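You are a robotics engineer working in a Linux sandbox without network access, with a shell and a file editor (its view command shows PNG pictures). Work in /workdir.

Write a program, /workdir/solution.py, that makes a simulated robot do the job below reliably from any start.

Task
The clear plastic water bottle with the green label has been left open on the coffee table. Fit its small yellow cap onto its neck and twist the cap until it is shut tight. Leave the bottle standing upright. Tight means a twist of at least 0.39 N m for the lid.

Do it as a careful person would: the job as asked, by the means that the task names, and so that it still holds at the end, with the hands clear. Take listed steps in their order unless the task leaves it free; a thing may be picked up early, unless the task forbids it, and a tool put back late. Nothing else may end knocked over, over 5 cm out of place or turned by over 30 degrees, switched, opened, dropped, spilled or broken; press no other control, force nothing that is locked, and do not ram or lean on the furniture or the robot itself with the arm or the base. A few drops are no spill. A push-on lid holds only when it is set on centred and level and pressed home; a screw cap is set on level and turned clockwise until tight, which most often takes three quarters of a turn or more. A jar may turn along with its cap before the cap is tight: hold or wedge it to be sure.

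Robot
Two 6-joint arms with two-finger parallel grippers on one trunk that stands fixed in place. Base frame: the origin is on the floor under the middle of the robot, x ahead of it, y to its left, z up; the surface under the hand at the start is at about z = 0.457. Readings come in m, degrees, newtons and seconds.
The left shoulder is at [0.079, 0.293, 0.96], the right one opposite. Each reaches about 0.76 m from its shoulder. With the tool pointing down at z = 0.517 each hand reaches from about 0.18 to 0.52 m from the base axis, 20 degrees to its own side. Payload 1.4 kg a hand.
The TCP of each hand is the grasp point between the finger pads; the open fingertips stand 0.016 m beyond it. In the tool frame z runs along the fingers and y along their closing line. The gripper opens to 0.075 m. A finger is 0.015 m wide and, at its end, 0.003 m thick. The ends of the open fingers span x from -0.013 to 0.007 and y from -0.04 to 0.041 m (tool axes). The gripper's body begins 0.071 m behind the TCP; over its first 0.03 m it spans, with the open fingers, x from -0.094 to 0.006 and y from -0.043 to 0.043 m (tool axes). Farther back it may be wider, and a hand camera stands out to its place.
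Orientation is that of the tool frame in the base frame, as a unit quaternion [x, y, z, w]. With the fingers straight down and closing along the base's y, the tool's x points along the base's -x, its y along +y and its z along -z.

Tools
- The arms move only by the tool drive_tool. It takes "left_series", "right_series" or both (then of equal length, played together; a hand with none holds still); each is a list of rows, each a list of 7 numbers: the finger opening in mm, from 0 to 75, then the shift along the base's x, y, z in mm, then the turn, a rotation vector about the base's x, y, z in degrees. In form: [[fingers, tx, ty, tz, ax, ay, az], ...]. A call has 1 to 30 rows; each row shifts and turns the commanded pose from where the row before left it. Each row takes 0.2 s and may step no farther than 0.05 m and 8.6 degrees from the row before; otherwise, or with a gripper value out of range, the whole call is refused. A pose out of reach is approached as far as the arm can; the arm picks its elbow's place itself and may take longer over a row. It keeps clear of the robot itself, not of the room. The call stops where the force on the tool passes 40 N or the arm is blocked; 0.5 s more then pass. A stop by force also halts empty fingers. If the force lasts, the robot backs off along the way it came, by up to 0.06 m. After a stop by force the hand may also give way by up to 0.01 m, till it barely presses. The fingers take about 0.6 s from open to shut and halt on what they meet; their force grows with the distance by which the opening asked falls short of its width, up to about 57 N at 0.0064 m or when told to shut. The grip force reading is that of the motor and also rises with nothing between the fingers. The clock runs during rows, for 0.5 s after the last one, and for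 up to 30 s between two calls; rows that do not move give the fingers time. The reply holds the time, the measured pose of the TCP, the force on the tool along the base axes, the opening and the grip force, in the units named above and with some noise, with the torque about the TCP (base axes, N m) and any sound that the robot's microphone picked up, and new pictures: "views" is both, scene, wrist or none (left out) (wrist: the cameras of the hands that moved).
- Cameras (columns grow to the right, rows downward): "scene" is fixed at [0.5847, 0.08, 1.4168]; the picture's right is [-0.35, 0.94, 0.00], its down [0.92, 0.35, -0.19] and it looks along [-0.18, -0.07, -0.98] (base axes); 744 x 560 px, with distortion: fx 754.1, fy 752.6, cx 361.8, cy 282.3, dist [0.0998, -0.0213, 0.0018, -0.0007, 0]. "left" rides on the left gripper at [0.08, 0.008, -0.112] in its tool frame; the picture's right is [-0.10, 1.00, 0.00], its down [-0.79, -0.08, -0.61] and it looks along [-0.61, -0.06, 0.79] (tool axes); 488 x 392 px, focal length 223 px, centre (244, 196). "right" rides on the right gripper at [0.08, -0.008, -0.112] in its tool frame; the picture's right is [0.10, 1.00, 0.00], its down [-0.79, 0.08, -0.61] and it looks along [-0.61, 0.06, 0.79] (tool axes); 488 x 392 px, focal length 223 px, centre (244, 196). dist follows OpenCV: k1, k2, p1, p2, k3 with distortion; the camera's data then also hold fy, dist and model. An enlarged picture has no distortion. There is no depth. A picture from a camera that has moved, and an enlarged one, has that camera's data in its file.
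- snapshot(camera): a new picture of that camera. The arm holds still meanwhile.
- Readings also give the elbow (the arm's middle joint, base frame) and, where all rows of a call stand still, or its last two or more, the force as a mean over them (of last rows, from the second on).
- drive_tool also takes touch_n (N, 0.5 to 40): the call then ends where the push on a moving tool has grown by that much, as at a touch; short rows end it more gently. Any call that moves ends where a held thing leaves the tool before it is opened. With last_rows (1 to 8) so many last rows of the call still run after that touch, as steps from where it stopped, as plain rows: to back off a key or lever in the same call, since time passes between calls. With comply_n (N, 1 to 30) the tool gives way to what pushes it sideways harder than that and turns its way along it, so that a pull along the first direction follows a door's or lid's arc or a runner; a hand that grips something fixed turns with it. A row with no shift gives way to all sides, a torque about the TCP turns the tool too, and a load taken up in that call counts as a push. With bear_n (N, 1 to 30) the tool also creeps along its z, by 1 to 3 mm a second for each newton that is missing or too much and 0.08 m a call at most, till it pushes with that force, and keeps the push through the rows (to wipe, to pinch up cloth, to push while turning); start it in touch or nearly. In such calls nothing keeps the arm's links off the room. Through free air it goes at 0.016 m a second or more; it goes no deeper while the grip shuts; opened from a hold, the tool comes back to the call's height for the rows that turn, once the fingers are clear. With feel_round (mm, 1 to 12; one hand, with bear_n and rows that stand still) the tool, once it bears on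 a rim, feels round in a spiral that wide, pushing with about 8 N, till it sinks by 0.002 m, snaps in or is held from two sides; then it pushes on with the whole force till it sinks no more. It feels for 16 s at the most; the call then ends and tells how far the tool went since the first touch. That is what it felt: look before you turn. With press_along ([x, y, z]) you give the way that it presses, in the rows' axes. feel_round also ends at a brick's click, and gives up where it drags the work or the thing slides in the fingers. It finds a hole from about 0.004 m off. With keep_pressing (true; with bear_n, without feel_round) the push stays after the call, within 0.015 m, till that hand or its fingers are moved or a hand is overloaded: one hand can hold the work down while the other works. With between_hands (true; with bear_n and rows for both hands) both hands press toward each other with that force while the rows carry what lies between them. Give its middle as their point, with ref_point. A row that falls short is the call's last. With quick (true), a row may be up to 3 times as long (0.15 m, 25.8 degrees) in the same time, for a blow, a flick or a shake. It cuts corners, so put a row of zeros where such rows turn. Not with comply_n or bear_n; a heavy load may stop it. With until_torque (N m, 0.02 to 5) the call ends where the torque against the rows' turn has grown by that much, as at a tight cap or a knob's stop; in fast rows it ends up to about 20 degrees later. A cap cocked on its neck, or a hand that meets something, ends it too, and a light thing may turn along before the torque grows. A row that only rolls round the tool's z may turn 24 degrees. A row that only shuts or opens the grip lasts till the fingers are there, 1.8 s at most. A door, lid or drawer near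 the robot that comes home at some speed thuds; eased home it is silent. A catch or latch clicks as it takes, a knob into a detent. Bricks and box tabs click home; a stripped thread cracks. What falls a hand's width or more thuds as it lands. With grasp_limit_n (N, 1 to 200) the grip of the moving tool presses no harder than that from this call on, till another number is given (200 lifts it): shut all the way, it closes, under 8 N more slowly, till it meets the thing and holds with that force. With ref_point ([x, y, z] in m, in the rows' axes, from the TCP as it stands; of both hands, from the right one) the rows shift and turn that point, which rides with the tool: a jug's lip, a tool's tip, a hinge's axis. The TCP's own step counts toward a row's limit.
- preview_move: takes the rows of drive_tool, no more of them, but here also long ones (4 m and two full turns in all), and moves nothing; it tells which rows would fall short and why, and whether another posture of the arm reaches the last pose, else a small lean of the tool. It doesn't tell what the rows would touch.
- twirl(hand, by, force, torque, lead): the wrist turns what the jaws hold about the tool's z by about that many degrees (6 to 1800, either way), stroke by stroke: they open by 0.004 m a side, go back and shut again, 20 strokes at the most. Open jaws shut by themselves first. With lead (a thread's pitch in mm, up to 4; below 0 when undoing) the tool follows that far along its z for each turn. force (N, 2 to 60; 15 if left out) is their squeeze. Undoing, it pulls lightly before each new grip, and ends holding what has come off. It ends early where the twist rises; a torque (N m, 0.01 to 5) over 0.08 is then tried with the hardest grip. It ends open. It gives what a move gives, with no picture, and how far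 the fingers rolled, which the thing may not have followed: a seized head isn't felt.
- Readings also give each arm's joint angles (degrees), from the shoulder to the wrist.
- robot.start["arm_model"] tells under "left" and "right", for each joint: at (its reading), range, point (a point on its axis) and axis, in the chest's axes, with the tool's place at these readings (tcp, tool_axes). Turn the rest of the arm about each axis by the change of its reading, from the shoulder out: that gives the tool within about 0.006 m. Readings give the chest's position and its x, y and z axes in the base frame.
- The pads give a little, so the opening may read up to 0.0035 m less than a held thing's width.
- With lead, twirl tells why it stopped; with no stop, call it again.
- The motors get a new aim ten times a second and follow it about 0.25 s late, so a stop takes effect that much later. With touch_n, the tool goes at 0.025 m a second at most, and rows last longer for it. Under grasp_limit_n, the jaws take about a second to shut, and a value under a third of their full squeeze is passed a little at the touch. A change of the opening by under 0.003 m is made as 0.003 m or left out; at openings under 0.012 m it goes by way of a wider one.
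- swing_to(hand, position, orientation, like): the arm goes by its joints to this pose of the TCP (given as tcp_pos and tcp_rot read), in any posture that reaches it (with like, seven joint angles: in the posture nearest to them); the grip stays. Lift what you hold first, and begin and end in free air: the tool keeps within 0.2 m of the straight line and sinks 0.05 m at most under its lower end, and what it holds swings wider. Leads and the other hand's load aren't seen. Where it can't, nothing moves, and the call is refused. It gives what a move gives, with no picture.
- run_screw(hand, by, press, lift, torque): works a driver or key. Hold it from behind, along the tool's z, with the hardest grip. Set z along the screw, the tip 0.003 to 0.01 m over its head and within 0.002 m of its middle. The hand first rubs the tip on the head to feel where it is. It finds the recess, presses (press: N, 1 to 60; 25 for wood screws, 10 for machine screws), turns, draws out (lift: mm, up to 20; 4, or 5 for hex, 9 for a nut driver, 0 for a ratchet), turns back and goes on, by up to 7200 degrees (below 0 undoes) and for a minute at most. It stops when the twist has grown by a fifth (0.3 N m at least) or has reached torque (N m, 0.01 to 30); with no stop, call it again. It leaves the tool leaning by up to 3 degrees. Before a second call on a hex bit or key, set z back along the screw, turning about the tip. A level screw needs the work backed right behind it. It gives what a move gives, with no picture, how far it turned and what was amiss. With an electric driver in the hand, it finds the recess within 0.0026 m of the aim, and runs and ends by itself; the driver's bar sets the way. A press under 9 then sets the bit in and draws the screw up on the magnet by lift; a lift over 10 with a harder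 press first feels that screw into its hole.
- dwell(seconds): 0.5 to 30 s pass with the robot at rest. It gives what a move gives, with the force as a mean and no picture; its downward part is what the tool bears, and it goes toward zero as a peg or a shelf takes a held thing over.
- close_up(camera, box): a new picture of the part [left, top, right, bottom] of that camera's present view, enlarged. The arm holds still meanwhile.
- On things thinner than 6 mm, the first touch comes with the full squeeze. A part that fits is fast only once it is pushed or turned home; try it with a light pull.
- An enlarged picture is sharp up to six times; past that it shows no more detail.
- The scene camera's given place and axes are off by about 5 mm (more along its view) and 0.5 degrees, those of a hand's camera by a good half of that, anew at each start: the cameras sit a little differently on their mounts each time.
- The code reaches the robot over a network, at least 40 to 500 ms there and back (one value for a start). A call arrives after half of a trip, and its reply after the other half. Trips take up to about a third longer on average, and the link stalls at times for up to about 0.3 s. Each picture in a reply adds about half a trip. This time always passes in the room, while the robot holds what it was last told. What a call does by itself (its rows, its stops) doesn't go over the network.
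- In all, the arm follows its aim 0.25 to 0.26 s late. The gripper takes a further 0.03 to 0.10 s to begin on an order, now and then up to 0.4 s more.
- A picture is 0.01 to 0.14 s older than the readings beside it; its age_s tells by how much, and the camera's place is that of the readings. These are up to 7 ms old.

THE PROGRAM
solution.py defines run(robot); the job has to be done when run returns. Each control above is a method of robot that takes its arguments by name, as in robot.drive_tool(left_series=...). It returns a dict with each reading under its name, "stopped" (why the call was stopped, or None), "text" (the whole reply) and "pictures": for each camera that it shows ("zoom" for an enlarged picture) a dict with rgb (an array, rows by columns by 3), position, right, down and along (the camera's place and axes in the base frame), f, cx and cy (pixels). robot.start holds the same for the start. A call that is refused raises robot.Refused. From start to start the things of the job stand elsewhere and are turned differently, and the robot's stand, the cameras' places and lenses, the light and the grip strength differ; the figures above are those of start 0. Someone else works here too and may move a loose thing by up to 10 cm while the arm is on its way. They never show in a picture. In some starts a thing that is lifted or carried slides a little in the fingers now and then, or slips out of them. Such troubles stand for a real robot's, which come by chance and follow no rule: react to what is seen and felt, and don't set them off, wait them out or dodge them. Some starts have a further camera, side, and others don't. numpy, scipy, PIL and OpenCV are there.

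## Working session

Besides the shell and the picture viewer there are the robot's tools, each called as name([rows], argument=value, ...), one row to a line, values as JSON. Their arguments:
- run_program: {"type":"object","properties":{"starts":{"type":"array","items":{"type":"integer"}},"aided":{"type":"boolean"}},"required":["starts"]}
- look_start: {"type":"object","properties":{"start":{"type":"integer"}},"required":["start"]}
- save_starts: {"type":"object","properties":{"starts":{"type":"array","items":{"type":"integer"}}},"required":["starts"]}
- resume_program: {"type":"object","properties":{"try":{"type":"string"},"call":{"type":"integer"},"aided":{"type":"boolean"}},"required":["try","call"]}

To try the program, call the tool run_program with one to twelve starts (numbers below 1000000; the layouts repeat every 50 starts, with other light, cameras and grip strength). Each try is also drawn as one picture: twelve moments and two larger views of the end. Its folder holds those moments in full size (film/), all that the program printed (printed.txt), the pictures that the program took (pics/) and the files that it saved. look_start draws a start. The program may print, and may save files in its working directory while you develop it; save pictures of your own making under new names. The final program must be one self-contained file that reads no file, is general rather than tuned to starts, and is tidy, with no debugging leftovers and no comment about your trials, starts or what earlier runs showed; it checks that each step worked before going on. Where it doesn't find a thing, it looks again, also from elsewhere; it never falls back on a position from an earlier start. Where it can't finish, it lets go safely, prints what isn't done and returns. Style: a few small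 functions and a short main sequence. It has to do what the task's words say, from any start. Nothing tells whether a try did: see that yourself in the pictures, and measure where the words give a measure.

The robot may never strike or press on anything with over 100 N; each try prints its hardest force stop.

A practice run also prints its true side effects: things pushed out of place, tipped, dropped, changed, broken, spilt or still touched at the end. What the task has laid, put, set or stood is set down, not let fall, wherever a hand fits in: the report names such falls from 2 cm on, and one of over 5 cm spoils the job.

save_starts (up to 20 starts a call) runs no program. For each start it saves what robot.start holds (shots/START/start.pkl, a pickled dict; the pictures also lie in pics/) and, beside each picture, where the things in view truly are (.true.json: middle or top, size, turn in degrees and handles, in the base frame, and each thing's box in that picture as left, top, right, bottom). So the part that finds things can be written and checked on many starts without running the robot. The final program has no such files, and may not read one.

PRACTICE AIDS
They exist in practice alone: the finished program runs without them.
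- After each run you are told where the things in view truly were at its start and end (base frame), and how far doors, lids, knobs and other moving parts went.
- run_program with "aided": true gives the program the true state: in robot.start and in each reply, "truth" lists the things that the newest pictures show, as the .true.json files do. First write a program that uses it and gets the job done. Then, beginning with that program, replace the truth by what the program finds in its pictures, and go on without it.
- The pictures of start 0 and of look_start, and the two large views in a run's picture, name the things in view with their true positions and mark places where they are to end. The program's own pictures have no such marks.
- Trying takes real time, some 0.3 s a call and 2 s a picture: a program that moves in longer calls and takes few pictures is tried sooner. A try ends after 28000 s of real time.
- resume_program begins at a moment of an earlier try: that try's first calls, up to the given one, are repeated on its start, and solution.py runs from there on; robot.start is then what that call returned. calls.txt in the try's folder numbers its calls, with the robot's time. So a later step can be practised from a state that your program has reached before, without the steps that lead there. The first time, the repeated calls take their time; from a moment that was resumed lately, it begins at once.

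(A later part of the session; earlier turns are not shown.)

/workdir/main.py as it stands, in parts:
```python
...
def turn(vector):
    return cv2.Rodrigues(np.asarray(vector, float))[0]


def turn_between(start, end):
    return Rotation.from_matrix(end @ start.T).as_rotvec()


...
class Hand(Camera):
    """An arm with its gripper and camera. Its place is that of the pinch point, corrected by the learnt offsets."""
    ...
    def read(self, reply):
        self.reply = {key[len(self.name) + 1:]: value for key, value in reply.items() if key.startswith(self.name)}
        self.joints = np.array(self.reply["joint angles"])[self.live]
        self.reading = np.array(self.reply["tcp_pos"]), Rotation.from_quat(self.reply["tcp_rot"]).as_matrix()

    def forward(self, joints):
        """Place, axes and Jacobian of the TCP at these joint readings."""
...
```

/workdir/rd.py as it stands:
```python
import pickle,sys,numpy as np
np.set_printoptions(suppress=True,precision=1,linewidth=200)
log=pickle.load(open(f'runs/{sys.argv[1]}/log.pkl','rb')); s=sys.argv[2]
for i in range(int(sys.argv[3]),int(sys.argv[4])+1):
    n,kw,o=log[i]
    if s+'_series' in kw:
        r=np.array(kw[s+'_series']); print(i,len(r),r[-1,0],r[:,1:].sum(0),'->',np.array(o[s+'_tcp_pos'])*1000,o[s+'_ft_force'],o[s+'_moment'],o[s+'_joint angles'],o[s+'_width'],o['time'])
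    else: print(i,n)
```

```bash
cd /workdir && cut -c1-200 runs/013_start22/notes.txt | sed 's/ bot \[369 100 563\] y-6.0 t0//' | head -48
```

```text
0 t0 PREPARE | lid [516 -49 463] y-135.0 t0
0 t0    fingers [-1.7  1.2  6.3] q0.69
0 t0    grain [-2.7 -4.2 -4.7] [-1.1 -1.4  1.3] sd [0.6 0.8 0.4]
1 t3    fingers [ 0.1 -0.9 -1.1] q0.64
1 t3    grain None
4 t5    fingers [-0.   0.1 -0.1] q0.71
4 t5    grain [-0.7 -1.6 -0.2] [-0.4 -0.2 -0.1] sd [0.6 0.4 0.3]
4 t5 SURVEY | lid [516 -49 463] y-135.0 t0
6 t5    measure bottle ok [368.9  98.9 653. ] d [ 0.9  0.4 -4. ] lean [ 0. -0.] q0.60 l0.97 | lid [516 -49 463] y-135.0 t0
7 t5    measure cap ok [524.4 -53.  436.3] d [ 10.9  -1.5 -27.2] lean [ 0. -0.] q0.80 l1.00 | lid [516 -49 463] y-135.0 t0
9 t15    fingers [-0.1 -0.2 -2.2] q0.77
9 t15    grain [ 2.9 -6.8 -0.1] [-2.5 -0.9  0.1] sd [0.5 0.5 0.4]
10 t15    measure bottle ok [369.9  99.2 653.7] d [ 1.9  0.7 -3.3] lean [ 0. -0.] q0.83 l0.90 | lid [516 -49 463] y-135.0 t0
11 t15    measure cap ok [520.  -52.  454.1] d [ 5.  -0.5 -9.4] lean [0. 0.] q0.82 l1.00 | lid [516 -49 463] y-135.0 t0
11 t15 PICK_CAP | lid [516 -49 463] y-135.0 t0
11 t15   plan_pick (np.float64(28.651028662319405), 45)
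14 t24    grain [0.8 0.3 2.6] [ 0.4 -0.   0.9] sd [0.7 0.9 0.7]
15 t24    measure cap ok [517.6 -52.2 460.4] d [ 3.1  1.3 -3.1] lean [ 0. -0.] q0.70 l0.89 | lid [516 -49 463] y-135.0 t0
17 t27   settle right [518.8 -50.9 484.5] lag [3.9 4.9 6. ] F [-0.7, -0.4, -0.5] w 0.0551 0.1 miss [-1.3 -1.3 -0.1]
18 t27    measure cap ok [517.4 -51.5 460.6] d [-0.2  0.7  0.2] lean [-4.4  3.8] q0.74 l0.86 | lid [516 -49 463] y-135.0 t0
20 t29   settle right [517.8 -51.3 463.2] lag [2.6 3.6 4.4] F [-3.2, -1.6, 5.2] w 0.0551 0.0 miss [-0.4 -0.2  0.9]
21 t32   grip (0, 20) right [517.8 -50.4 462.9] lag [2.6 4.4 4.1] F [1.2, 0.0, 0.4] w 0.0308 16.0
22 t34   nudge [ 0.  0. 30.] right [508.9 -55.4 481.5] lag [-6.  -0.3 -7.4] F [3.5, 1.2, -7.2] w 0.0308 15.9
22 t34 SET_CAP_ON | lid [508 -56 482] y-135.0 t1
22 t34   plan_side 97.30657774054113
23 t36   nudge [  0.    0.  265.5] right [516.5 -54.6 748.1] lag [ 0.4 -0.2 -5.2] F [5.1, 2.2, -3.8] w 0.0308 15.4
25 t39    grain None
26 t39    measure bottle ok [367.5 104.3 654.5] d [-0.   3.3 -2.5] lean [ 0. -0.] q0.79 l0.70 | lid [371  95 748] y-67.0 t1
27 t42   settle right [367.7 102.8 691.1] lag [ 0.9 -2.1  1.2] F [-2.5, -3.2, 2.4] w 0.0308 15.2 miss [-0.3  1.5  1.4]
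28 t42    measure cap ok [367.9 101.2 690.4] d [ 0.2 -1.6 -0.7] lean [-1.6 -0.6] q0.82 l0.98 | lid [370  99 690] y-67.0 t1
28 t42    measure bottle ok [366.7 104.  656.2] d [-0.8 -0.3  1.8] lean [-0. -0.] q0.64 l0.48 | lid [370  99 690] y-67.0 t1
37 t52   settle right [366.2 104.1 682.5] lag [ 0.2 -0.5 -1.8] F [-2.1, -1.8, 0.7] w 0.0308 15.8 miss [0.3 1.7 1.9]
38 t52    measure cap ok [365.2 102.4 681. ] d [-1.  -1.8 -1.5] lean [-2.4 -0.7] q0.87 l0.99 | lid [367 100 681] y-67.0 t1
38 t52    measure bottle ok [367.9 102.3 657.4] d [ 1.2 -1.7  1.1] lean [-0. -0.] q0.65 l0.44 | lid [367 100 681] y-67.0 t1
47 t62   settle right [366.7 103.7 682.6] lag [ -3.9  -3.3 -10.1] F [5.6, 3.5, -5.5] w 0.0308 16.2 miss [ 1.   0.3 -0.4]
48 t62    measure cap ok [366.2 102.6 681.2] d [-0.5 -1.1 -1.4] lean [-3.3 -1.2] q0.80 l1.00 | lid [368 100 680] y-67.0 t0
48 t62    measure bottle ok [367.4 104.2 657.3] d [-0.5  1.9 -0.1] lean [ 0. -0.] q0.69 l0.43 | lid [368 100 680] y-67.0 t0
57 t72   settle right [365.1 105.1 679.9] lag [-1.7 -0.3 -3. ] F [-0.1, -0.5, -0.1] w 0.0308 15.5 miss [2.1 0.7 2.3]
58 t72    measure cap ok [365.2 103.1 678.9] d [ 0.1 -2.  -1. ] lean [-0.1  0.7] q0.85 l0.99 | lid [367 101 678] y-65.0 t3
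58 t72    measure bottle ok [367.4 103.5 657. ] d [-0.  -0.7 -0.3] lean [-0. -0.] q0.75 l0.59 | lid [367 101 678] y-65.0 t3
67 t83   settle right [367.3 104.8 681.2] lag [-2.7 -2.9 -9.1] F [-1.2, -1.4, -0.1] w 0.0308 15.9 miss [-0.2  0.7  0.7]
68 t83    measure cap ok [367.  103.1 680.2] d [-0.4 -1.7 -1. ] lean [1.2 0.2] q0.84 l0.98 | lid [367 102 679] y-65.0 t3
68 t83    measure bottle ok [368.8 102.2 657.4] d [ 1.4 -1.2  0.4] lean [ 0. -0.] q0.71 l0.59 | lid [367 102 679] y-65.0 t3
77 t93   settle right [371.2 106.7 683.9] lag [-1.3 -1.7 -7.5] F [1.0, 0.9, -1.6] w 0.0308 15.8 miss [-2.7 -2.6 -1.6]
78 t93    measure cap ok [371.4 104.6 682.3] d [ 0.1 -2.1 -1.6] lean [-0.6  0.2] q0.76 l0.97 | lid [373 103 682] y-65.0 t3
78 t93    measure bottle ok [367.5 102.8 657.2] d [-1.3  0.6 -0.1] lean [-0. -0.] q0.76 l0.53 | lid [373 103 682] y-65.0 t3
82 t97   settle right [367.  105.6 682.2] lag [-2.9 -1.2 -7.5] F [3.8, 2.6, -4.1] w 0.0308 16.0 miss [ 0.1 -0.5  0.1]
83 t97    measure cap ok [367.2 103.2 680.8] d [ 0.2 -2.4 -1.4] lean [0.7 0.5] q0.79 l0.98 | lid [369 101 680] y-65.0 t3
```

```bash
cd /workdir && cut -c1-170 runs/013_start22/notes.txt | sed 's/ bot \[369 100 563\] y-6.0 t0//' | sed -n 49,68p; python3 rd.py 013_start22 right 27 47 | cut -c1-200; python3 rd.py 013_start22 right 68 77 | cut -c1-200
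```

```text
83 t97    measure bottle ok [367.4 103.4 657.5] d [-0.1  0.6  0.3] lean [ 0. -0.] q0.75 l0.56 | lid [369 101 680] y-65.0 t3
84 t99   nudge [ 0.  0. -3.] right [367.  105.2 681.7] lag [-2.9 -1.6 -5. ] F [-4.2, -3.2, 1.9] w 0.0308 16.0
85 t100   nudge [-0.1  0.1 -3. ] right [367.7 105.1 681.6] lag [-2.1 -1.8 -2.1] F [-2.4, -2.6, 0.8] w 0.0308 15.9
86 t100   nudge [-0.4  0.1 -3. ] right [371.9 108.7 684.4] lag [2.3 1.5 3.7] F [2.9, 2.6, -1.3] w 0.0308 15.9
87 t102   nudge [-2.5 -1.7 -3. ] right [370.2 108.3 682.5] lag [3.  2.7 4.7] F [1.8, 0.0, 1.3] w 0.0308 16.4
88 t103   nudge [-1.6 -1.4 -3. ] right [368.7 106.8 680.2] lag [3.2 2.8 5.4] F [0.2, -1.2, 2.1] w 0.0308 16.0
89 t104   nudge [-0.9 -0.7 -3. ] right [368.7 107.  678.9] lag [4.  3.6 7.1] F [0.9, 0.0, 2.9] w 0.0308 15.4
90 t105   nudge [-0.9 -0.8 -3. ] right [369.6 107.7 678.7] lag [5.8 5.1 9.9] F [0.5, -0.3, 3.5] w 0.0308 16.1
91 t106   nudge [-1.4 -1.2 -3. ] right [370.3 108.7 679. ] lag [ 7.7  7.1 13.1] F [-1.5, -1.8, 5.7] w 0.0308 16.0
92 t106    measure cap ok [370.4 107.1 677.6] d [ 0.  -1.5 -1.4] lean [ 1.5 -1.4] q0.82 l0.98 | lid [373 105 678] y-65.0 t5 bot [370 102 564] y-6.0 t1
92 t106    measure bottle ok [368.1 105.2 656.7] d [ 0.7  1.8 -0.8] lean [-0.  0.] q0.70 l0.51 | lid [373 105 678] y-65.0 t5 bot [370 102 564] y-6.0 t1
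95 t109   settle right [367.3 102.4 694.5] lag [ -5.9  -7.2 -13.1] F [0.5, 0.2, -2.4] w 0.0308 15.7 miss [0.1 1.  1. ]
96 t109    measure cap ok [367.5 100.9 693.6] d [ 0.2 -1.6 -0.9] lean [-1.7 -0.9] q0.80 l0.98 | lid [369  98 692] y-67.0 t1
96 t109    measure bottle ok [367.5 104.3 657.1] d [ 0.2  0.9 -0.4] lean [-0. -0.] q0.62 l0.49 | lid [369  98 692] y-67.0 t1
105 t119   settle right [368.9 107.8 688.6] lag [-2.5 -2.9 -8.1] F [-0.1, 0.2, -1.0] w 0.0308 15.6 miss [-1.8 -0.2 -1. ]
106 t119    measure cap ok [367.4 106.4 687.5] d [-1.5 -1.4 -1.1] lean [-1.2 -0.8] q0.78 l0.99 | lid [369 104 686] y-67.0 t1
106 t119    measure bottle ok [367.3 103.8 657. ] d [-0.2 -0.5 -0.1] lean [-0. -0.] q0.61 l0.47 | lid [369 104 686] y-67.0 t1
115 t129   settle right [368.2 108.2 682.7] lag [ -1.8  -5.3 -11.5] F [0.1, 0.8, -2.1] w 0.0308 15.9 miss [-1.3 -1.1 -1.1]
116 t129    measure cap ok [367.4 106.8 681.7] d [-0.8 -1.4 -1. ] lean [-1.2 -0.9] q0.82 l0.99 | lid [369 104 680] y-67.0 t0
116 t129    measure bottle ok [367.3 104.  657.4] d [-0.   0.1  0.4] lean [-0. -0.] q0.65 l0.45 | lid [369 104 680] y-67.0 t0
27 2 0.0 [ -1.    6.6 -57.2  -0.1   0.6   0.5] -> [366.3 104.4 706.9] [-2.5, -3.2, 2.4] [0.0, -0.03, -0.05] [44.5, 57.1, 0.0, 94.5, -3.3, 53.8, -42.4] 0.0308 41.6
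28 close_up
29 1 0.0 [-1.2  3.  -7.3  0.7 -0.5 -0. ] -> [369.6 111.2 703.9] [1.2, -0.5, 1.4] [-0.04, -0.03, 0.0] [44.7, 58.2, 0.0, 94.5, -6.7, 53.7, -42.2] 0.0308 43.2
30 1 0.0 [-5.9 -5.  -5.4 -1.3  1.1 -0.2] -> [362.5 107.4 698.7] [0.3, -0.8, 1.9] [0.01, -0.04, 0.05] [44.9, 58.4, 0.0, 95.1, -6.1, 53.7, -41.6] 0.0308 44.8
31 1 0.0 [ 2.6  0.2  1.1  0.1 -0.5 -0.1] -> [362.6 107.1 698.4] [-1.2, -0.6, 2.5] [0.01, 0.01, -0.03] [44.9, 58.4, 0.0, 95.1, -6.1, 53.7, -41.7] 0.0308 45.6
32 1 0.0 [ 4.4  1.4  2.9  0.2 -0.9 -0.1] -> [363.8 106.3 697.8] [-0.7, -1.9, 1.2] [0.05, 0.09, 0.02] [44.9, 58.4, 0.0, 95.1, -6.0, 54.2, -41.8] 0.0308 47.0
33 1 0.0 [ 2.   1.3  2.9  0.4 -0.2  0.1] -> [365.6 107.  699. ] [-0.7, -0.3, 0.0] [0.02, 0.01, 0.04] [44.8, 58.3, 0.0, 94.9, -5.9, 54.3, -42.1] 0.0308 47.8
34 1 0.0 [-1.2  1.   1.1  0.4  0.3  0.2] -> [367.1 107.8 700.6] [-3.0, -2.0, 1.1] [-0.04, -0.03, -0.11] [44.7, 58.3, 0.0, 94.5, -5.8, 53.8, -42.2] 0.0308 48.8
35 1 0.0 [-1.7  0.1 -0.  -0.2  0.1 -0.2] -> [365.3 109.1 700.9] [0.3, 0.7, -0.1] [-0.01, 0.0, 0.05] [44.9, 58.3, 0.0, 94.5, -5.9, 53.8, -42.0] 0.0308 50.1
36 1 0.0 [-1.  -2.3 -2.  -0.2  0.2 -0.3] -> [364.3 107.3 698.6] [-2.9, -3.0, 1.7] [0.0, -0.09, -0.08] [44.8, 58.4, 0.0, 95.2, -6.6, 53.8, -41.6] 0.0308 51.0
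37 1 0.0 [ 1.1  0.1  1.1 -0.3 -0.2  0.1] -> [364.7 105.7 698.2] [-2.1, -1.8, 0.7] [0.02, -0.03, -0.03] [44.7, 58.3, 0.0, 95.2, -6.2, 54.1, -41.8] 0.0308 52.4
38 close_up
39 1 0.0 [ 2.8  0.1 -0.4  0.3 -0.2  0.2] -> [365.6 105.3 698.3] [-4.6, -3.7, 3.4] [-0.04, -0.03, -0.11] [44.6, 58.4, 0.0, 95.0, -5.8, 53.9, -42.1] 0.0308 53.5
40 1 0.0 [ 0.7  0.4 -0.7  0.2 -0.1 -0. ] -> [367.  108.9 700.4] [-0.9, -0.9, -1.9] [0.05, 0.01, -0.01] [44.8, 58.3, 0.0, 94.9, -6.8, 54.1, -42.1] 0.0308 54.4
41 1 0.0 [-0.7 -3.2 -2.8 -0.4  0.7 -0.1] -> [367.1 106.7 699.2] [-4.2, -2.9, 2.5] [0.04, -0.05, -0.03] [44.6, 58.4, 0.0, 94.9, -6.4, 53.9, -42.1] 0.0308 55.8
42 1 0.0 [-0.8 -1.  -1.6 -0.2  0.3 -0. ] -> [366.5 105.1 698.8] [-1.8, -2.0, 2.6] [0.0, 0.0, -0.02] [44.5, 58.4, 0.0, 94.7, -5.5, 53.8, -42.1] 0.0308 57.1
43 1 0.0 [-0.8  0.1 -2.7  0.1 -0.1  0.1] -> [365.9 106.  695.6] [-2.2, -2.9, 3.1] [-0.01, -0.04, 0.02] [44.6, 59.0, 0.0, 94.7, -6.4, 53.8, -42.1] 0.0308 58.5
44 1 0.0 [-0.3 -0.9  1.4 -0.1  0.  -0.1] -> [366.5 105.  695.3] [1.9, 2.2, -0.6] [-0.08, -0.01, -0.05] [44.4, 58.9, 0.0, 94.8, -6.3, 53.7, -42.1] 0.0308 59.9
45 1 0.0 [ 0.1  1.   4.3  0.  -0.1  0.1] -> [366.4 104.6 695.2] [-1.9, 0.7, 0.4] [-0.01, -0.09, -0.05] [44.4, 58.9, 0.0, 94.8, -6.2, 53.7, -42.1] 0.0308 60.7
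46 1 0.0 [-0.1  2.8  4.8  0.3 -0.4  0.2] -> [363.5 103.7 694.2] [2.1, 2.0, -0.2] [-0.1, -0.04, 0.0] [44.6, 58.9, 0.0, 95.0, -5.8, 53.7, -42.1] 0.0308 61.6
47 1 0.0 [ 3.7  3.   5.8  0.7 -0.8 -0.2] -> [365.2 105.3 698.3] [5.6, 3.5, -5.5] [-0.03, 0.08, 0.03] [44.6, 58.4, 0.0, 95.0, -5.8, 53.8, -42.2] 0.0308 62.5
68 close_up
69 1 0.0 [ 2.  -0.6  0.5 -0.1 -0.1 -0.1] -> [365.3 106.  697.6] [2.8, 2.5, -4.7] [-0.02, 0.1, 0.02] [43.4, 59.4, 0.0, 95.1, -7.9, 49.4, -43.1] 0.0308 84.7
70 1 0.0 [ 4.4 -2.3 -0.2 -0.1 -0.5 -0.3] -> [370.5 103.3 698. ] [-3.0, -1.6, -0.8] [-0.01, -0.05, -0.11] [42.8, 59.5, 0.0, 94.8, -7.6, 49.4, -43.9] 0.0308 85.5
71 1 0.0 [-2.8  1.7 -0.5 -0.   0.  -0.1] -> [369.8 105.6 698.9] [4.6, 3.0, -4.3] [-0.01, 0.1, 0.08] [43.1, 59.4, 0.0, 94.7, -7.8, 49.5, -43.4] 0.0308 86.5
72 1 0.0 [-2.1 -0.6 -1.4 -0.1  0.2  0.1] -> [369.2 105.8 698.2] [0.5, -0.6, -1.8] [0.08, -0.01, 0.05] [43.1, 59.5, 0.0, 94.9, -8.1, 49.6, -43.5] 0.0308 87.4
73 1 0.0 [-2.8 -1.8 -1.6 -0.3  0.5 -0. ] -> [368.  104.2 696.6] [1.9, 0.7, 0.0] [-0.02, 0.02, -0.02] [43.1, 59.5, 0.0, 95.2, -8.0, 49.5, -43.5] 0.0308 88.3
74 1 0.0 [-0.3  0.8  0.9  0.1  0.1  0.1] -> [366.1 102.8 695.6] [4.1, 3.1, -4.5] [0.03, 0.03, 0.08] [43.1, 59.4, 0.0, 95.6, -8.2, 49.6, -43.3] 0.0308 89.6
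75 1 0.0 [ 1.6  2.2  1.9  0.3 -0.1  0.1] -> [366.1 103.2 696.1] [-2.7, -1.8, -1.4] [0.0, -0.01, -0.05] [43.2, 59.4, 0.0, 95.3, -7.8, 49.5, -43.4] 0.0308 90.7
76 1 0.0 [ 1.6  1.8  1.4  0.2 -0.2 -0. ] -> [366.8 105.5 697.7] [2.9, 1.8, -4.9] [0.03, 0.05, 0.0] [43.3, 59.4, 0.0, 95.0, -7.8, 49.6, -43.1] 0.0308 91.5
77 1 0.0 [ 0.9 -0.5 -0.2  0.2 -0.2  0.2] -> [370.1 107.2 699.4] [1.0, 0.9, -1.6] [-0.05, -0.02, -0.05] [43.2, 59.5, 0.0, 94.7, -8.1, 49.5, -43.5] 0.0308 92.9
```

```bash
cd /workdir && cat > jl.py <<'E'
import pickle,sys
exec(open('main.py').read())
np.set_printoptions(suppress=True,precision=2,linewidth=220,floatmode='fixed',sign=' ')
log=pickle.load(open(f'runs/{sys.argv[1]}/log.pkl','rb')); s=sys.argv[2]
class R: start=log[0][2]
h=Hand(R,s); aim=h.aim; prev=h.reading
for i,(n,kw,o) in enumerate(log[1:],1):
    if s+'_tcp_pos' not in o: continue
    a0=aim
    for r in kw.get(s+'_series',[]): aim=(aim[0]+np.array(r[1:4])/1000,turn(np.radians(r[4:]))@aim[1])
    h.read(o)
    if o['stopped']: aim=h.reading
    Ji=np.linalg.inv(h.forward(h.joints)[2]); d=lambda a,b:np.degrees(Ji@np.r_[b[0]-a[0],turn_between(a[1],b[1])])
    if int(sys.argv[3])<=i<=int(sys.argv[4]): print(i,n[:2],'cmd',d(a0,aim),'got',d(prev,h.reading),'err',d(h.reading,aim))
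    prev=h.reading
E
python3 jl.py 013_start22 right 29 47; python3 jl.py 013_start22 right 78 91
```

```text
29 dr cmd [ 0.34  1.22  0.27 -2.56  0.10  0.45] got [ 0.22  1.08 -0.00 -3.49 -0.17  0.20] err [ 0.19  0.56  0.11  0.36 -0.30  0.13]
30 dr cmd [ 0.14  0.14  0.58  0.78  0.29  0.33] got [ 0.26  0.21  0.44  0.84  0.07  0.53] err [ 0.08  0.52  0.21  0.29 -0.09 -0.07]
31 dr cmd [-0.11 -0.08 -0.14 -0.05  0.22 -0.21] got [-0.04  0.03  0.03 -0.03 -0.02 -0.04] err [ 0.00  0.41  0.05  0.27  0.15 -0.24]
32 dr cmd [-0.08 -0.22 -0.34 -0.02  0.49 -0.34] got [-0.02 -0.01  0.09 -0.14  0.47 -0.05] err [-0.06  0.21 -0.38  0.38  0.17 -0.52]
33 dr cmd [-0.12 -0.19 -0.26  0.12 -0.22 -0.12] got [-0.06 -0.03 -0.29  0.17  0.05 -0.20] err [-0.11  0.04 -0.35  0.33 -0.10 -0.44]
34 dr cmd [ 0.00 -0.07  0.02 -0.05 -0.55  0.09] got [-0.20  0.02 -0.33  0.19 -0.53 -0.35] err [ 0.09 -0.04 -0.00  0.09 -0.13 -0.00]
35 dr cmd [ 0.20 -0.18  0.36 -0.24  0.26  0.43] got [ 0.28 -0.08  0.05 -0.01  0.14  0.25] err [ 0.01 -0.14  0.31 -0.14 -0.01  0.18]
36 dr cmd [-0.08 -0.00  0.59 -0.45  0.12  0.18] got [-0.10  0.11  0.64 -0.88 -0.02  0.49] err [ 0.03 -0.25  0.25  0.29  0.13 -0.12]
37 dr cmd [ 0.02 -0.11 -0.34  0.65  0.28 -0.30] got [-0.09 -0.02 -0.19  0.74  0.17 -0.32] err [ 0.14 -0.34  0.09  0.20  0.24 -0.10]
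39 dr cmd [-0.28  0.32 -0.43 -0.03 -0.30 -0.42] got [-0.12  0.05 -0.18  0.27 -0.11 -0.31] err [-0.02 -0.07 -0.15 -0.10  0.05 -0.20]
40 dr cmd [-0.04  0.17  0.03 -0.51 -0.06  0.05] got [ 0.25 -0.12  0.09 -1.07  0.26  0.09] err [-0.32  0.22 -0.21  0.46 -0.27 -0.24]
41 dr cmd [-0.29  0.29 -0.07  0.57 -0.32 -0.04] got [-0.27  0.13 -0.04  0.38 -0.30 -0.07] err [-0.34  0.39 -0.25  0.65 -0.29 -0.22]
42 dr cmd [-0.02  0.17 -0.03  0.19 -0.02  0.02] got [-0.07 -0.02 -0.19  0.84  0.04  0.06] err [-0.28  0.58 -0.09  0.01 -0.34 -0.26]
43 dr cmd [ 0.05  0.38  0.15 -0.64 -0.05 -0.04] got [ 0.09  0.55  0.01 -0.83 -0.12 -0.05] err [-0.31  0.41  0.03  0.20 -0.27 -0.25]
44 dr cmd [-0.03 -0.36  0.28  0.19  0.07  0.01] got [-0.14  0.00  0.09 -0.07 -0.03  0.04] err [-0.21  0.04  0.22  0.46 -0.17 -0.27]
45 dr cmd [ 0.11 -0.65  0.05  0.50  0.10 -0.02] got [-0.02 -0.01 -0.03  0.18  0.02  0.02] err [-0.08 -0.60  0.30  0.78 -0.09 -0.31]
46 dr cmd [ 0.26 -0.65  0.09  0.07  0.08 -0.04] got [ 0.14 -0.02  0.11  0.52 -0.09 -0.13] err [ 0.04 -1.22  0.28  0.33  0.08 -0.22]
47 dr cmd [-0.01 -0.61 -0.04 -0.44  0.17  0.09] got [ 0.06 -0.53  0.03 -0.03  0.25  0.08] err [-0.04 -1.28  0.18 -0.07 -0.00 -0.21]
79 dr cmd [ 0.16 -0.06  0.48  0.03  0.03  0.31] got [ 0.07 -0.06  0.63 -0.29  0.04  0.32] err [ 0.08 -0.99 -0.09  0.88 -0.19 -0.02]
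80 dr cmd [ 0.29 -0.03 -0.04  0.16  0.08  0.09] got [ 0.21  0.02 -0.12  0.59 -0.10  0.14] err [ 0.17 -1.04 -0.01  0.45 -0.00 -0.07]
81 dr cmd [-0.06 -0.05  0.08 -0.43  0.18 -0.06] got [-0.01  0.02 -0.03 -0.38 -0.07 -0.03] err [ 0.12 -1.11  0.10  0.40  0.25 -0.11]
82 dr cmd [-0.10 -0.13  0.22 -0.06  0.51 -0.03] got [-0.00 -0.06  0.00  0.14  0.26 -0.11] err [ 0.02 -1.18  0.32  0.20  0.51 -0.03]
84 dr cmd [-0.00  0.51 -0.16 -0.35 -0.00 -0.00] got [-0.00  0.04 -0.05  0.16  0.09 -0.09] err [ 0.02 -0.71  0.21 -0.31  0.42  0.06]
85 dr cmd [ 0.01  0.51 -0.17 -0.36  0.01  0.02] got [-0.07  0.05 -0.03 -0.11 -0.03 -0.03] err [ 0.11 -0.24  0.07 -0.56  0.45  0.10]
86 dr cmd [ 0.05  0.48 -0.08 -0.43  0.03  0.05] got [ 0.00 -0.00 -0.32 -0.84  0.11  0.04] err [ 0.15  0.25  0.30 -0.15  0.37  0.12]
87 dr cmd [ 0.07  0.10  0.85 -1.00  0.04  0.07] got [ 0.13  0.10  0.54 -0.80  0.09  0.08] err [ 0.09  0.26  0.60 -0.35  0.32  0.11]
88 dr cmd [ 0.01  0.22  0.56 -0.78  0.00  0.01] got [-0.06  0.19  0.35 -0.38 -0.20 -0.15] err [ 0.16  0.30  0.79 -0.74  0.52  0.27]
89 dr cmd [ 0.01  0.36  0.21 -0.58  0.01  0.01] got [ 0.06  0.15  0.24 -0.68  0.16  0.12] err [ 0.11  0.52  0.76 -0.65  0.36  0.16]
90 dr cmd [ 0.00  0.36  0.22 -0.58  0.00  0.00] got [-0.03  0.12  0.13 -0.77 -0.07 -0.00] err [ 0.15  0.76  0.84 -0.46  0.44  0.16]
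91 dr cmd [ 0.01  0.28  0.42 -0.71  0.01  0.01] got [-0.00  0.02  0.38 -1.14 -0.04  0.19] err [ 0.16  1.02  0.88 -0.03  0.48 -0.02]
```

```bash
cd /workdir && cat > solution.py <<'E'
import numpy as np, pickle
def run(robot):
    f=open('notes.txt','w'); last=[None]
    def show(tag,o):
        p=np.array(o['right_tcp_pos'])*1000; q=np.array(o['right_joint angles'])[[0,1,3,4,5,6]]
        if last[0] is None: last[0]=(p,q)
        print(tag,'t%.1f'%o['time'],np.round(p-last[0][0],1),np.round(q-last[0][1],1),file=f); f.flush()
    def d(tag,rows,**k): show(tag,robot.drive_tool(right_series=[[0,*r,0,0,0] for r in rows],**k))
    d('up',[[0,0,30],[0,0,30]]); 
    for _ in range(3): show('dwell',robot.dwell(seconds=.5))
    d('down',[[0,0,-15]]); last[0]=None
    for _ in range(3): show('dwell',robot.dwell(seconds=.5))
    for _ in range(4): d('zero',[[0,0,0]])
    for _ in range(8): d('z-1',[[0,0,-1]])
    for _ in range(2): show('dwell',robot.dwell(seconds=.5))
    for _ in range(6): d('z-1 slow',[[0,0,-.25]]*4)
    for _ in range(8): d('y+1',[[0,1,0]])
    for _ in range(8): d('y-1',[[0,-1,0]])
    for _ in range(8): d('x+1',[[1,0,0]])
    for _ in range(8): d('x-1',[[-1,0,0]])
    for _ in range(4):
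        d('up',[[0,0,20]]); d('down fast',[[0,0,-20]]); show('dwell',robot.dwell(seconds=.5))
    for _ in range(4):
        d('up',[[0,0,20]]); d('down slow',[[0,0,-2]]*10); show('dwell',robot.dwell(seconds=.5))
E
```

```text
(no output)
```

resume_program(try="013_start22", call=27)

```text
start 22: the program ran to its end; ended at 141 s after 84 calls; force stops 0; side effects: water bottle/cap is still touched; picture: runs/014_start22/film.png
truly, at the start (base frame, m): water bottle middle [0.369, 0.1, 0.563], turned -6.0 degrees; cologne pump middle [0.381, 0.298, 0.621], slid to -0.0 (shut 0.0, open 0.014); lid middle [0.516, -0.049, 0.463], turned -135.0 degrees; lemon cologne bottle middle [0.389, 0.29, 0.526], turned -135.0 degrees
truly, at the end (base frame, m): water bottle middle [0.369, 0.1, 0.563], turned -6.0 degrees; lid middle [0.369, 0.102, 0.724], turned -66.0 degrees; cologne pump middle [0.381, 0.298, 0.621], slid to -0.0 (shut 0.0, open 0.014); lemon cologne bottle middle [0.389, 0.29, 0.526], turned -135.0 degrees; television remote channel three key middle [0.588, 0.167, 0.477], slid to -0.0 (shut 0.0, open 0.003); television remote channel four key middle [0.605, 0.15, 0.477], slid to -0.0 (shut 0.0, open 0.003); television remote channel one key middle [0.605, 0.184, 0.477], slid to -0.0 (shut 0.0, open 0.003); television remote channel two key middle [0.622, 0.167, 0.477], slid to -0.0 (shut 0.0, open 0.003); television remote softer key middle [0.626, 0.205, 0.477], slid to -0.0 (shut 0.0, open 0.003); television remote last channel key middle [0.643, 0.188, 0.477], slid to -0.0 (shut 0.0, open 0.003); television remote middle [0.643, 0.205, 0.466], turned -45.0 degrees; television remote louder key middle [0.649, 0.228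, 0.477], slid to -0.0 (shut 0.0, open 0.003); television remote next channel key middle [0.666, 0.211, 0.477], slid to -0.0 (shut 0.0, open 0.003); air conditioner remote power key middle [0.693, 0.085, 0.477], slid to -0.0 (shut 0.0, open 0.003); backgammon checker middle [0.153, 0.334, 0.469], turned -135.0 degrees; backgammon checker middle [0.128, 0.309, 0.469], turned -135.0 degrees
truly, parts that move: cologne pump slides from 0 (shut) to 14 (open) mm: -0 at the start, -0 to -0 on the way, -0 at the end; television remote channel four key slides from 0 (shut) to 3 (open) mm: -0 at the start, -0 to -0 on the way, -0 at the end; television remote channel three key slides from 0 (shut) to 3 (open) mm: -0 at the start, -0 to -0 on the way, -0 at the end; air conditioner remote power key slides from 0 (shut) to 3 (open) mm: -0 at the start, -0 to -0 on the way, -0 at the end; television remote channel two key slides from 0 (shut) to 3 (open) mm: -0 at the start, -0 to -0 on the way, -0 at the end; television remote channel one key slides from 0 (shut) to 3 (open) mm: -0 at the start, -0 to -0 on the way, -0 at the end; television remote last channel key slides from 0 (shut) to 3 (open) mm: -0 at the start, -0 to -0 on the way, -0 at the end; air conditioner remote warmer key slides from 0 (shut) to 3 (open) mm: -0 at the start, -0 to -0 on the way, -0 at the end
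```

```bash
cd /workdir; sed 's/  */ /g' runs/014_start22/notes.txt
```

```text
up t43.2 [0. 0. 0.] [0. 0. 0. 0. 0. 0.]
dwell t44.3 [0. 0. 0.1] [0. 0. 0. 0. 0. 0.]
dwell t45.4 [-0.1 0. 0.1] [0. 0. 0.1 0. 0. 0. ]
dwell t46.6 [-0.2 0. 0.1] [0. 0. 0.1 0. 0. 0. ]
down t47.9 [ 1.8 2.5 -4.3] [ 0.1 0.8 0.1 -1.7 0. 0. ]
dwell t49.0 [0. 0. 0.] [0. 0. 0. 0. 0. 0.]
dwell t50.2 [-0.1 0. -0.4] [ 0. 0.1 0. -0.1 0. 0. ]
dwell t51.3 [-0.2 0.1 -0.4] [ 0. 0.1 0. -0.1 0. 0. ]
zero t52.1 [-0.3 0.1 -0.5] [ 0. 0.1 0. -0.1 0. 0. ]
zero t53.0 [-0.2 0.1 -0.7] [ 0. 0.1 0. -0.1 0. 0. ]
zero t53.9 [-0.3 0.1 -0.7] [ 0. 0.1 0. -0.1 0. 0. ]
zero t54.7 [ 0. -0.3 -0.9] [-0.1 0.1 0. -0.1 0. 0. ]
z-1 t55.8 [-0.7 -0.3 -1.6] [ 0. 0.2 0. -0.1 0. 0. ]
z-1 t56.7 [-0.7 -0.5 -2.7] [ 0. 0.3 0. -0.1 0. 0. ]
z-1 t57.6 [-1.6 -0.6 -3.6] [ 0. 0.5 0. -0.2 0. 0.1]
z-1 t58.4 [-0.7 -1.1 -4.9] [ 0. 0.6 -0.1 -0.3 0. 0. ]
z-1 t59.4 [-1.5 -1.2 -6.6] [-0.1 0.9 -0.1 -0.3 -0.1 0. ]
z-1 t60.2 [-1.3 -0.7 -7.1] [ 0. 0.9 0.3 -1.2 -0.1 0.1]
z-1 t61.1 [-1.6 -0.7 -7.6] [ 0. 0.9 0.3 -1.2 -0.1 0.1]
z-1 t62.4 [ -2.6 -1.3 -10.4] [ 0. 1.3 0.2 -1.1 -0.1 0.1]
dwell t63.6 [ -0.7 -0.7 -10. ] [-0.1 1.3 0.2 -1.6 -0.2 -0.1]
dwell t64.7 [-1.2 0.8 -9.1] [ 0.1 1.3 0.2 -1.9 -0.2 0.2]
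z-1 slow t66.1 [ -2.5 -0.6 -10. ] [ 0.1 1.3 0.2 -1.3 -0.2 0.1]
z-1 slow t68.2 [ -1.3 0.5 -10.2] [ 0.1 1.4 0.2 -1.9 -0.2 0.1]
z-1 slow t70.1 [ -2. 0. -11.4] [ 0.1 1.6 0.2 -1.8 -0.2 0.2]
z-1 slow t71.6 [ -2.4 -0.7 -13. ] [ 0. 1.8 0.1 -1.7 -0.3 0. ]
z-1 slow t73.6 [ -1. 1.2 -11.9] [ 0.1 1.8 0.2 -2.3 -0.2 0.2]
z-1 slow t75.0 [ -1.5 1.4 -12.3] [ 0.1 1.8 0.2 -2.3 -0.2 0.2]
y+1 t75.8 [ -1.5 1.4 -12.2] [ 0.1 1.8 0.2 -2.3 -0.2 0.2]
y+1 t76.8 [ -1.8 1.5 -13.4] [ 0.2 2. 0.1 -2.4 -0.2 0.3]
y+1 t77.6 [ -1.8 1.8 -13.9] [ 0.2 2.2 -0.3 -2.1 -0.2 0.5]
y+1 t78.5 [ -1.8 2.2 -14.6] [ 0.2 2.3 -0.4 -2. -0.2 0.4]
y+1 t79.8 [ -1.6 3.2 -14.8] [ 0.2 2.5 -0.6 -2. -0.2 0.6]
y+1 t81.3 [ -3.8 4.9 -15.5] [ 0.6 2.7 -0.9 -1.7 -0.1 0.6]
y+1 t82.2 [ -3.4 5.6 -15. ] [ 0.6 2.6 -1. -1.8 -0.1 0.7]
y+1 t83.0 [ -4.2 6.3 -14.9] [ 0.7 2.7 -1. -1.9 -0.1 0.9]
y-1 t84.3 [ -2.7 6.1 -14.5] [ 0.6 2.6 -1. -2.1 0. 0.9]
y-1 t85.6 [ -3.1 6. -15. ] [ 0.6 2.7 -1. -2. -0.1 0.7]
y-1 t86.5 [ -4.7 5. -16. ] [ 0.7 2.8 -0.9 -1.7 -0.1 0.6]
y-1 t87.3 [ -3.8 4.2 -16.1] [ 0.6 2.7 -0.9 -1.6 -0.1 0.6]
y-1 t88.7 [ -3.5 4. -16.5] [ 0.5 2.7 -0.8 -1.8 -0.1 0.5]
y-1 t89.5 [ -3.6 3.3 -17.2] [ 0.5 2.7 -0.6 -2. -0.1 0.5]
y-1 t90.3 [ -3.6 2.2 -17.7] [ 0.4 2.7 -0.5 -2. -0.1 0.5]
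y-1 t91.2 [ -4.3 1.4 -18.5] [ 0.4 2.7 -0.3 -2. -0.1 0.4]
x+1 t92.0 [ -4.8 0.7 -18.8] [ 0.3 2.7 -0.3 -1.8 -0.1 0.4]
x+1 t92.8 [ -3. 0.4 -18.6] [ 0.2 2.7 -0.2 -2.1 -0.1 0.4]
x+1 t94.2 [ -2.8 -0.8 -18.7] [ 0.1 2.8 -0.5 -1.3 -0.2 -0.1]
x+1 t95.1 [ -1.4 -0.7 -17.8] [ 0. 2.7 -0.6 -1.3 -0.2 -0.1]
x+1 t96.0 [ -0.8 -1. -18. ] [-0.1 2.8 -0.7 -1.3 -0.2 -0.2]
x+1 t96.8 [ 0.2 -0.5 -16.7] [-0.2 2.7 -0.8 -1.4 -0.3 -0.2]
x+1 t97.9 [ 2.7 1.5 -14.4] [-0.2 2.7 -1.5 -1. -0.3 -0.2]
x+1 t98.7 [ 3.2 0.9 -14.6] [-0.3 2.8 -1.5 -1. -0.3 -0.3]
x-1 t99.6 [ 2.8 1.1 -14.5] [-0.3 2.8 -1.5 -1. -0.3 -0.2]
x-1 t100.4 [ 3.3 0.7 -14.7] [-0.3 2.8 -1.5 -1. -0.4 -0.3]
x-1 t101.2 [ 3.1 0.9 -14.5] [-0.3 2.8 -1.5 -1. -0.4 -0.3]
x-1 t102.2 [ 0.5 1.1 -16. ] [-0.1 2.8 -1.2 -1.2 -0.3 -0.2]
x-1 t103.2 [ 1. -0.4 -17.1] [-0.2 2.8 -0.8 -1.6 -0.4 -0.2]
x-1 t104.6 [ -0.3 0.7 -17. ] [-0.1 2.8 -0.8 -1.6 -0.4 -0.2]
x-1 t105.4 [ -0.3 -1.7 -18.8] [-0.3 2.8 -0.4 -1.8 -0.4 -0.1]
x-1 t106.3 [ -2.3 -0.7 -18.6] [ 0. 2.8 -0.4 -1.7 -0.3 -0.1]
up t107.2 [-4. -2.6 -5.1] [ 0. 0.5 0. 0.6 -0.4 0. ]
down fast t108.5 [ 0. 1. -8.8] [-0.1 1.4 0.2 -2.1 -0.3 0. ]
dwell t109.7 [ 0. 0.9 -8.9] [-0.1 1.4 0.2 -2.1 -0.3 0. ]
up t111.0 [-6. -4.2 -8.1] [ 0. 0.7 0.2 0.7 -0.4 0. ]
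down fast t112.4 [ -1.9 -0.4 -12.4] [ 0. 1.7 0.2 -1.8 -0.3 0. ]
dwell t113.5 [ -2. -0.3 -12.4] [ 0. 1.7 0.2 -1.8 -0.3 0. ]
up t114.9 [-5.6 -4.8 -8.8] [-0.1 0.8 0.2 0.6 -0.4 0. ]
down fast t116.3 [ -1.3 0.3 -10.7] [ 0. 1.6 0.2 -1.9 -0.3 0. ]
dwell t117.4 [ -1.3 0.3 -10.8] [ 0. 1.6 0.2 -1.9 -0.3 0. ]
up t118.8 [-5.3 -3.6 -5.7] [ 0. 0.5 0.2 0.8 -0.4 0. ]
down fast t120.1 [ -2.5 -0.6 -13. ] [ 0. 1.8 0.2 -1.7 -0.3 0. ]
dwell t121.3 [ -2.5 -0.5 -13. ] [ 0. 1.8 0.2 -1.7 -0.3 0. ]
up t122.6 [-5.7 -3.5 -5.7] [ 0. 0.3 0.5 0.4 -0.4 0.1]
down slow t125.3 [ -2.2 0.2 -12.6] [ 0. 1.7 0.5 -2.5 -0.3 0.1]
dwell t126.4 [ -2.6 -0.3 -14.1] [ 0. 1.9 0.5 -2.4 -0.4 0.3]
up t127.3 [-7. -4.6 -9.2] [ 0. 0.8 0.4 0.6 -0.4 0. ]
down slow t130.0 [ -3.2 -0.5 -12.9] [ 0.1 1.7 0.3 -1.8 -0.3 0.1]
dwell t131.1 [ -1.8 0.6 -12.6] [ 0. 1.8 0.3 -2.3 -0.4 0.1]
up t132.0 [-5.9 -3.9 -8.2] [ 0. 0.7 0.3 0.5 -0.3 0. ]
down slow t134.6 [ -3.5 -0.4 -13.5] [ 0.1 1.8 0.3 -1.8 -0.3 0.1]
dwell t135.7 [ -2. 0.4 -12.8] [ 0.1 1.8 0.3 -2.2 -0.3 0.2]
up t137.0 [-5.4 -3.5 -6.1] [ 0. 0.5 0.2 0.6 -0.3 0.2]
down slow t139.6 [ -2. 0.9 -11.2] [ 0.1 1.6 0.3 -2.1 -0.3 0.2]
dwell t140.8 [ -3.3 -0.7 -13.4] [ 0.1 1.8 0.3 -1.8 -0.3 0. ]
```

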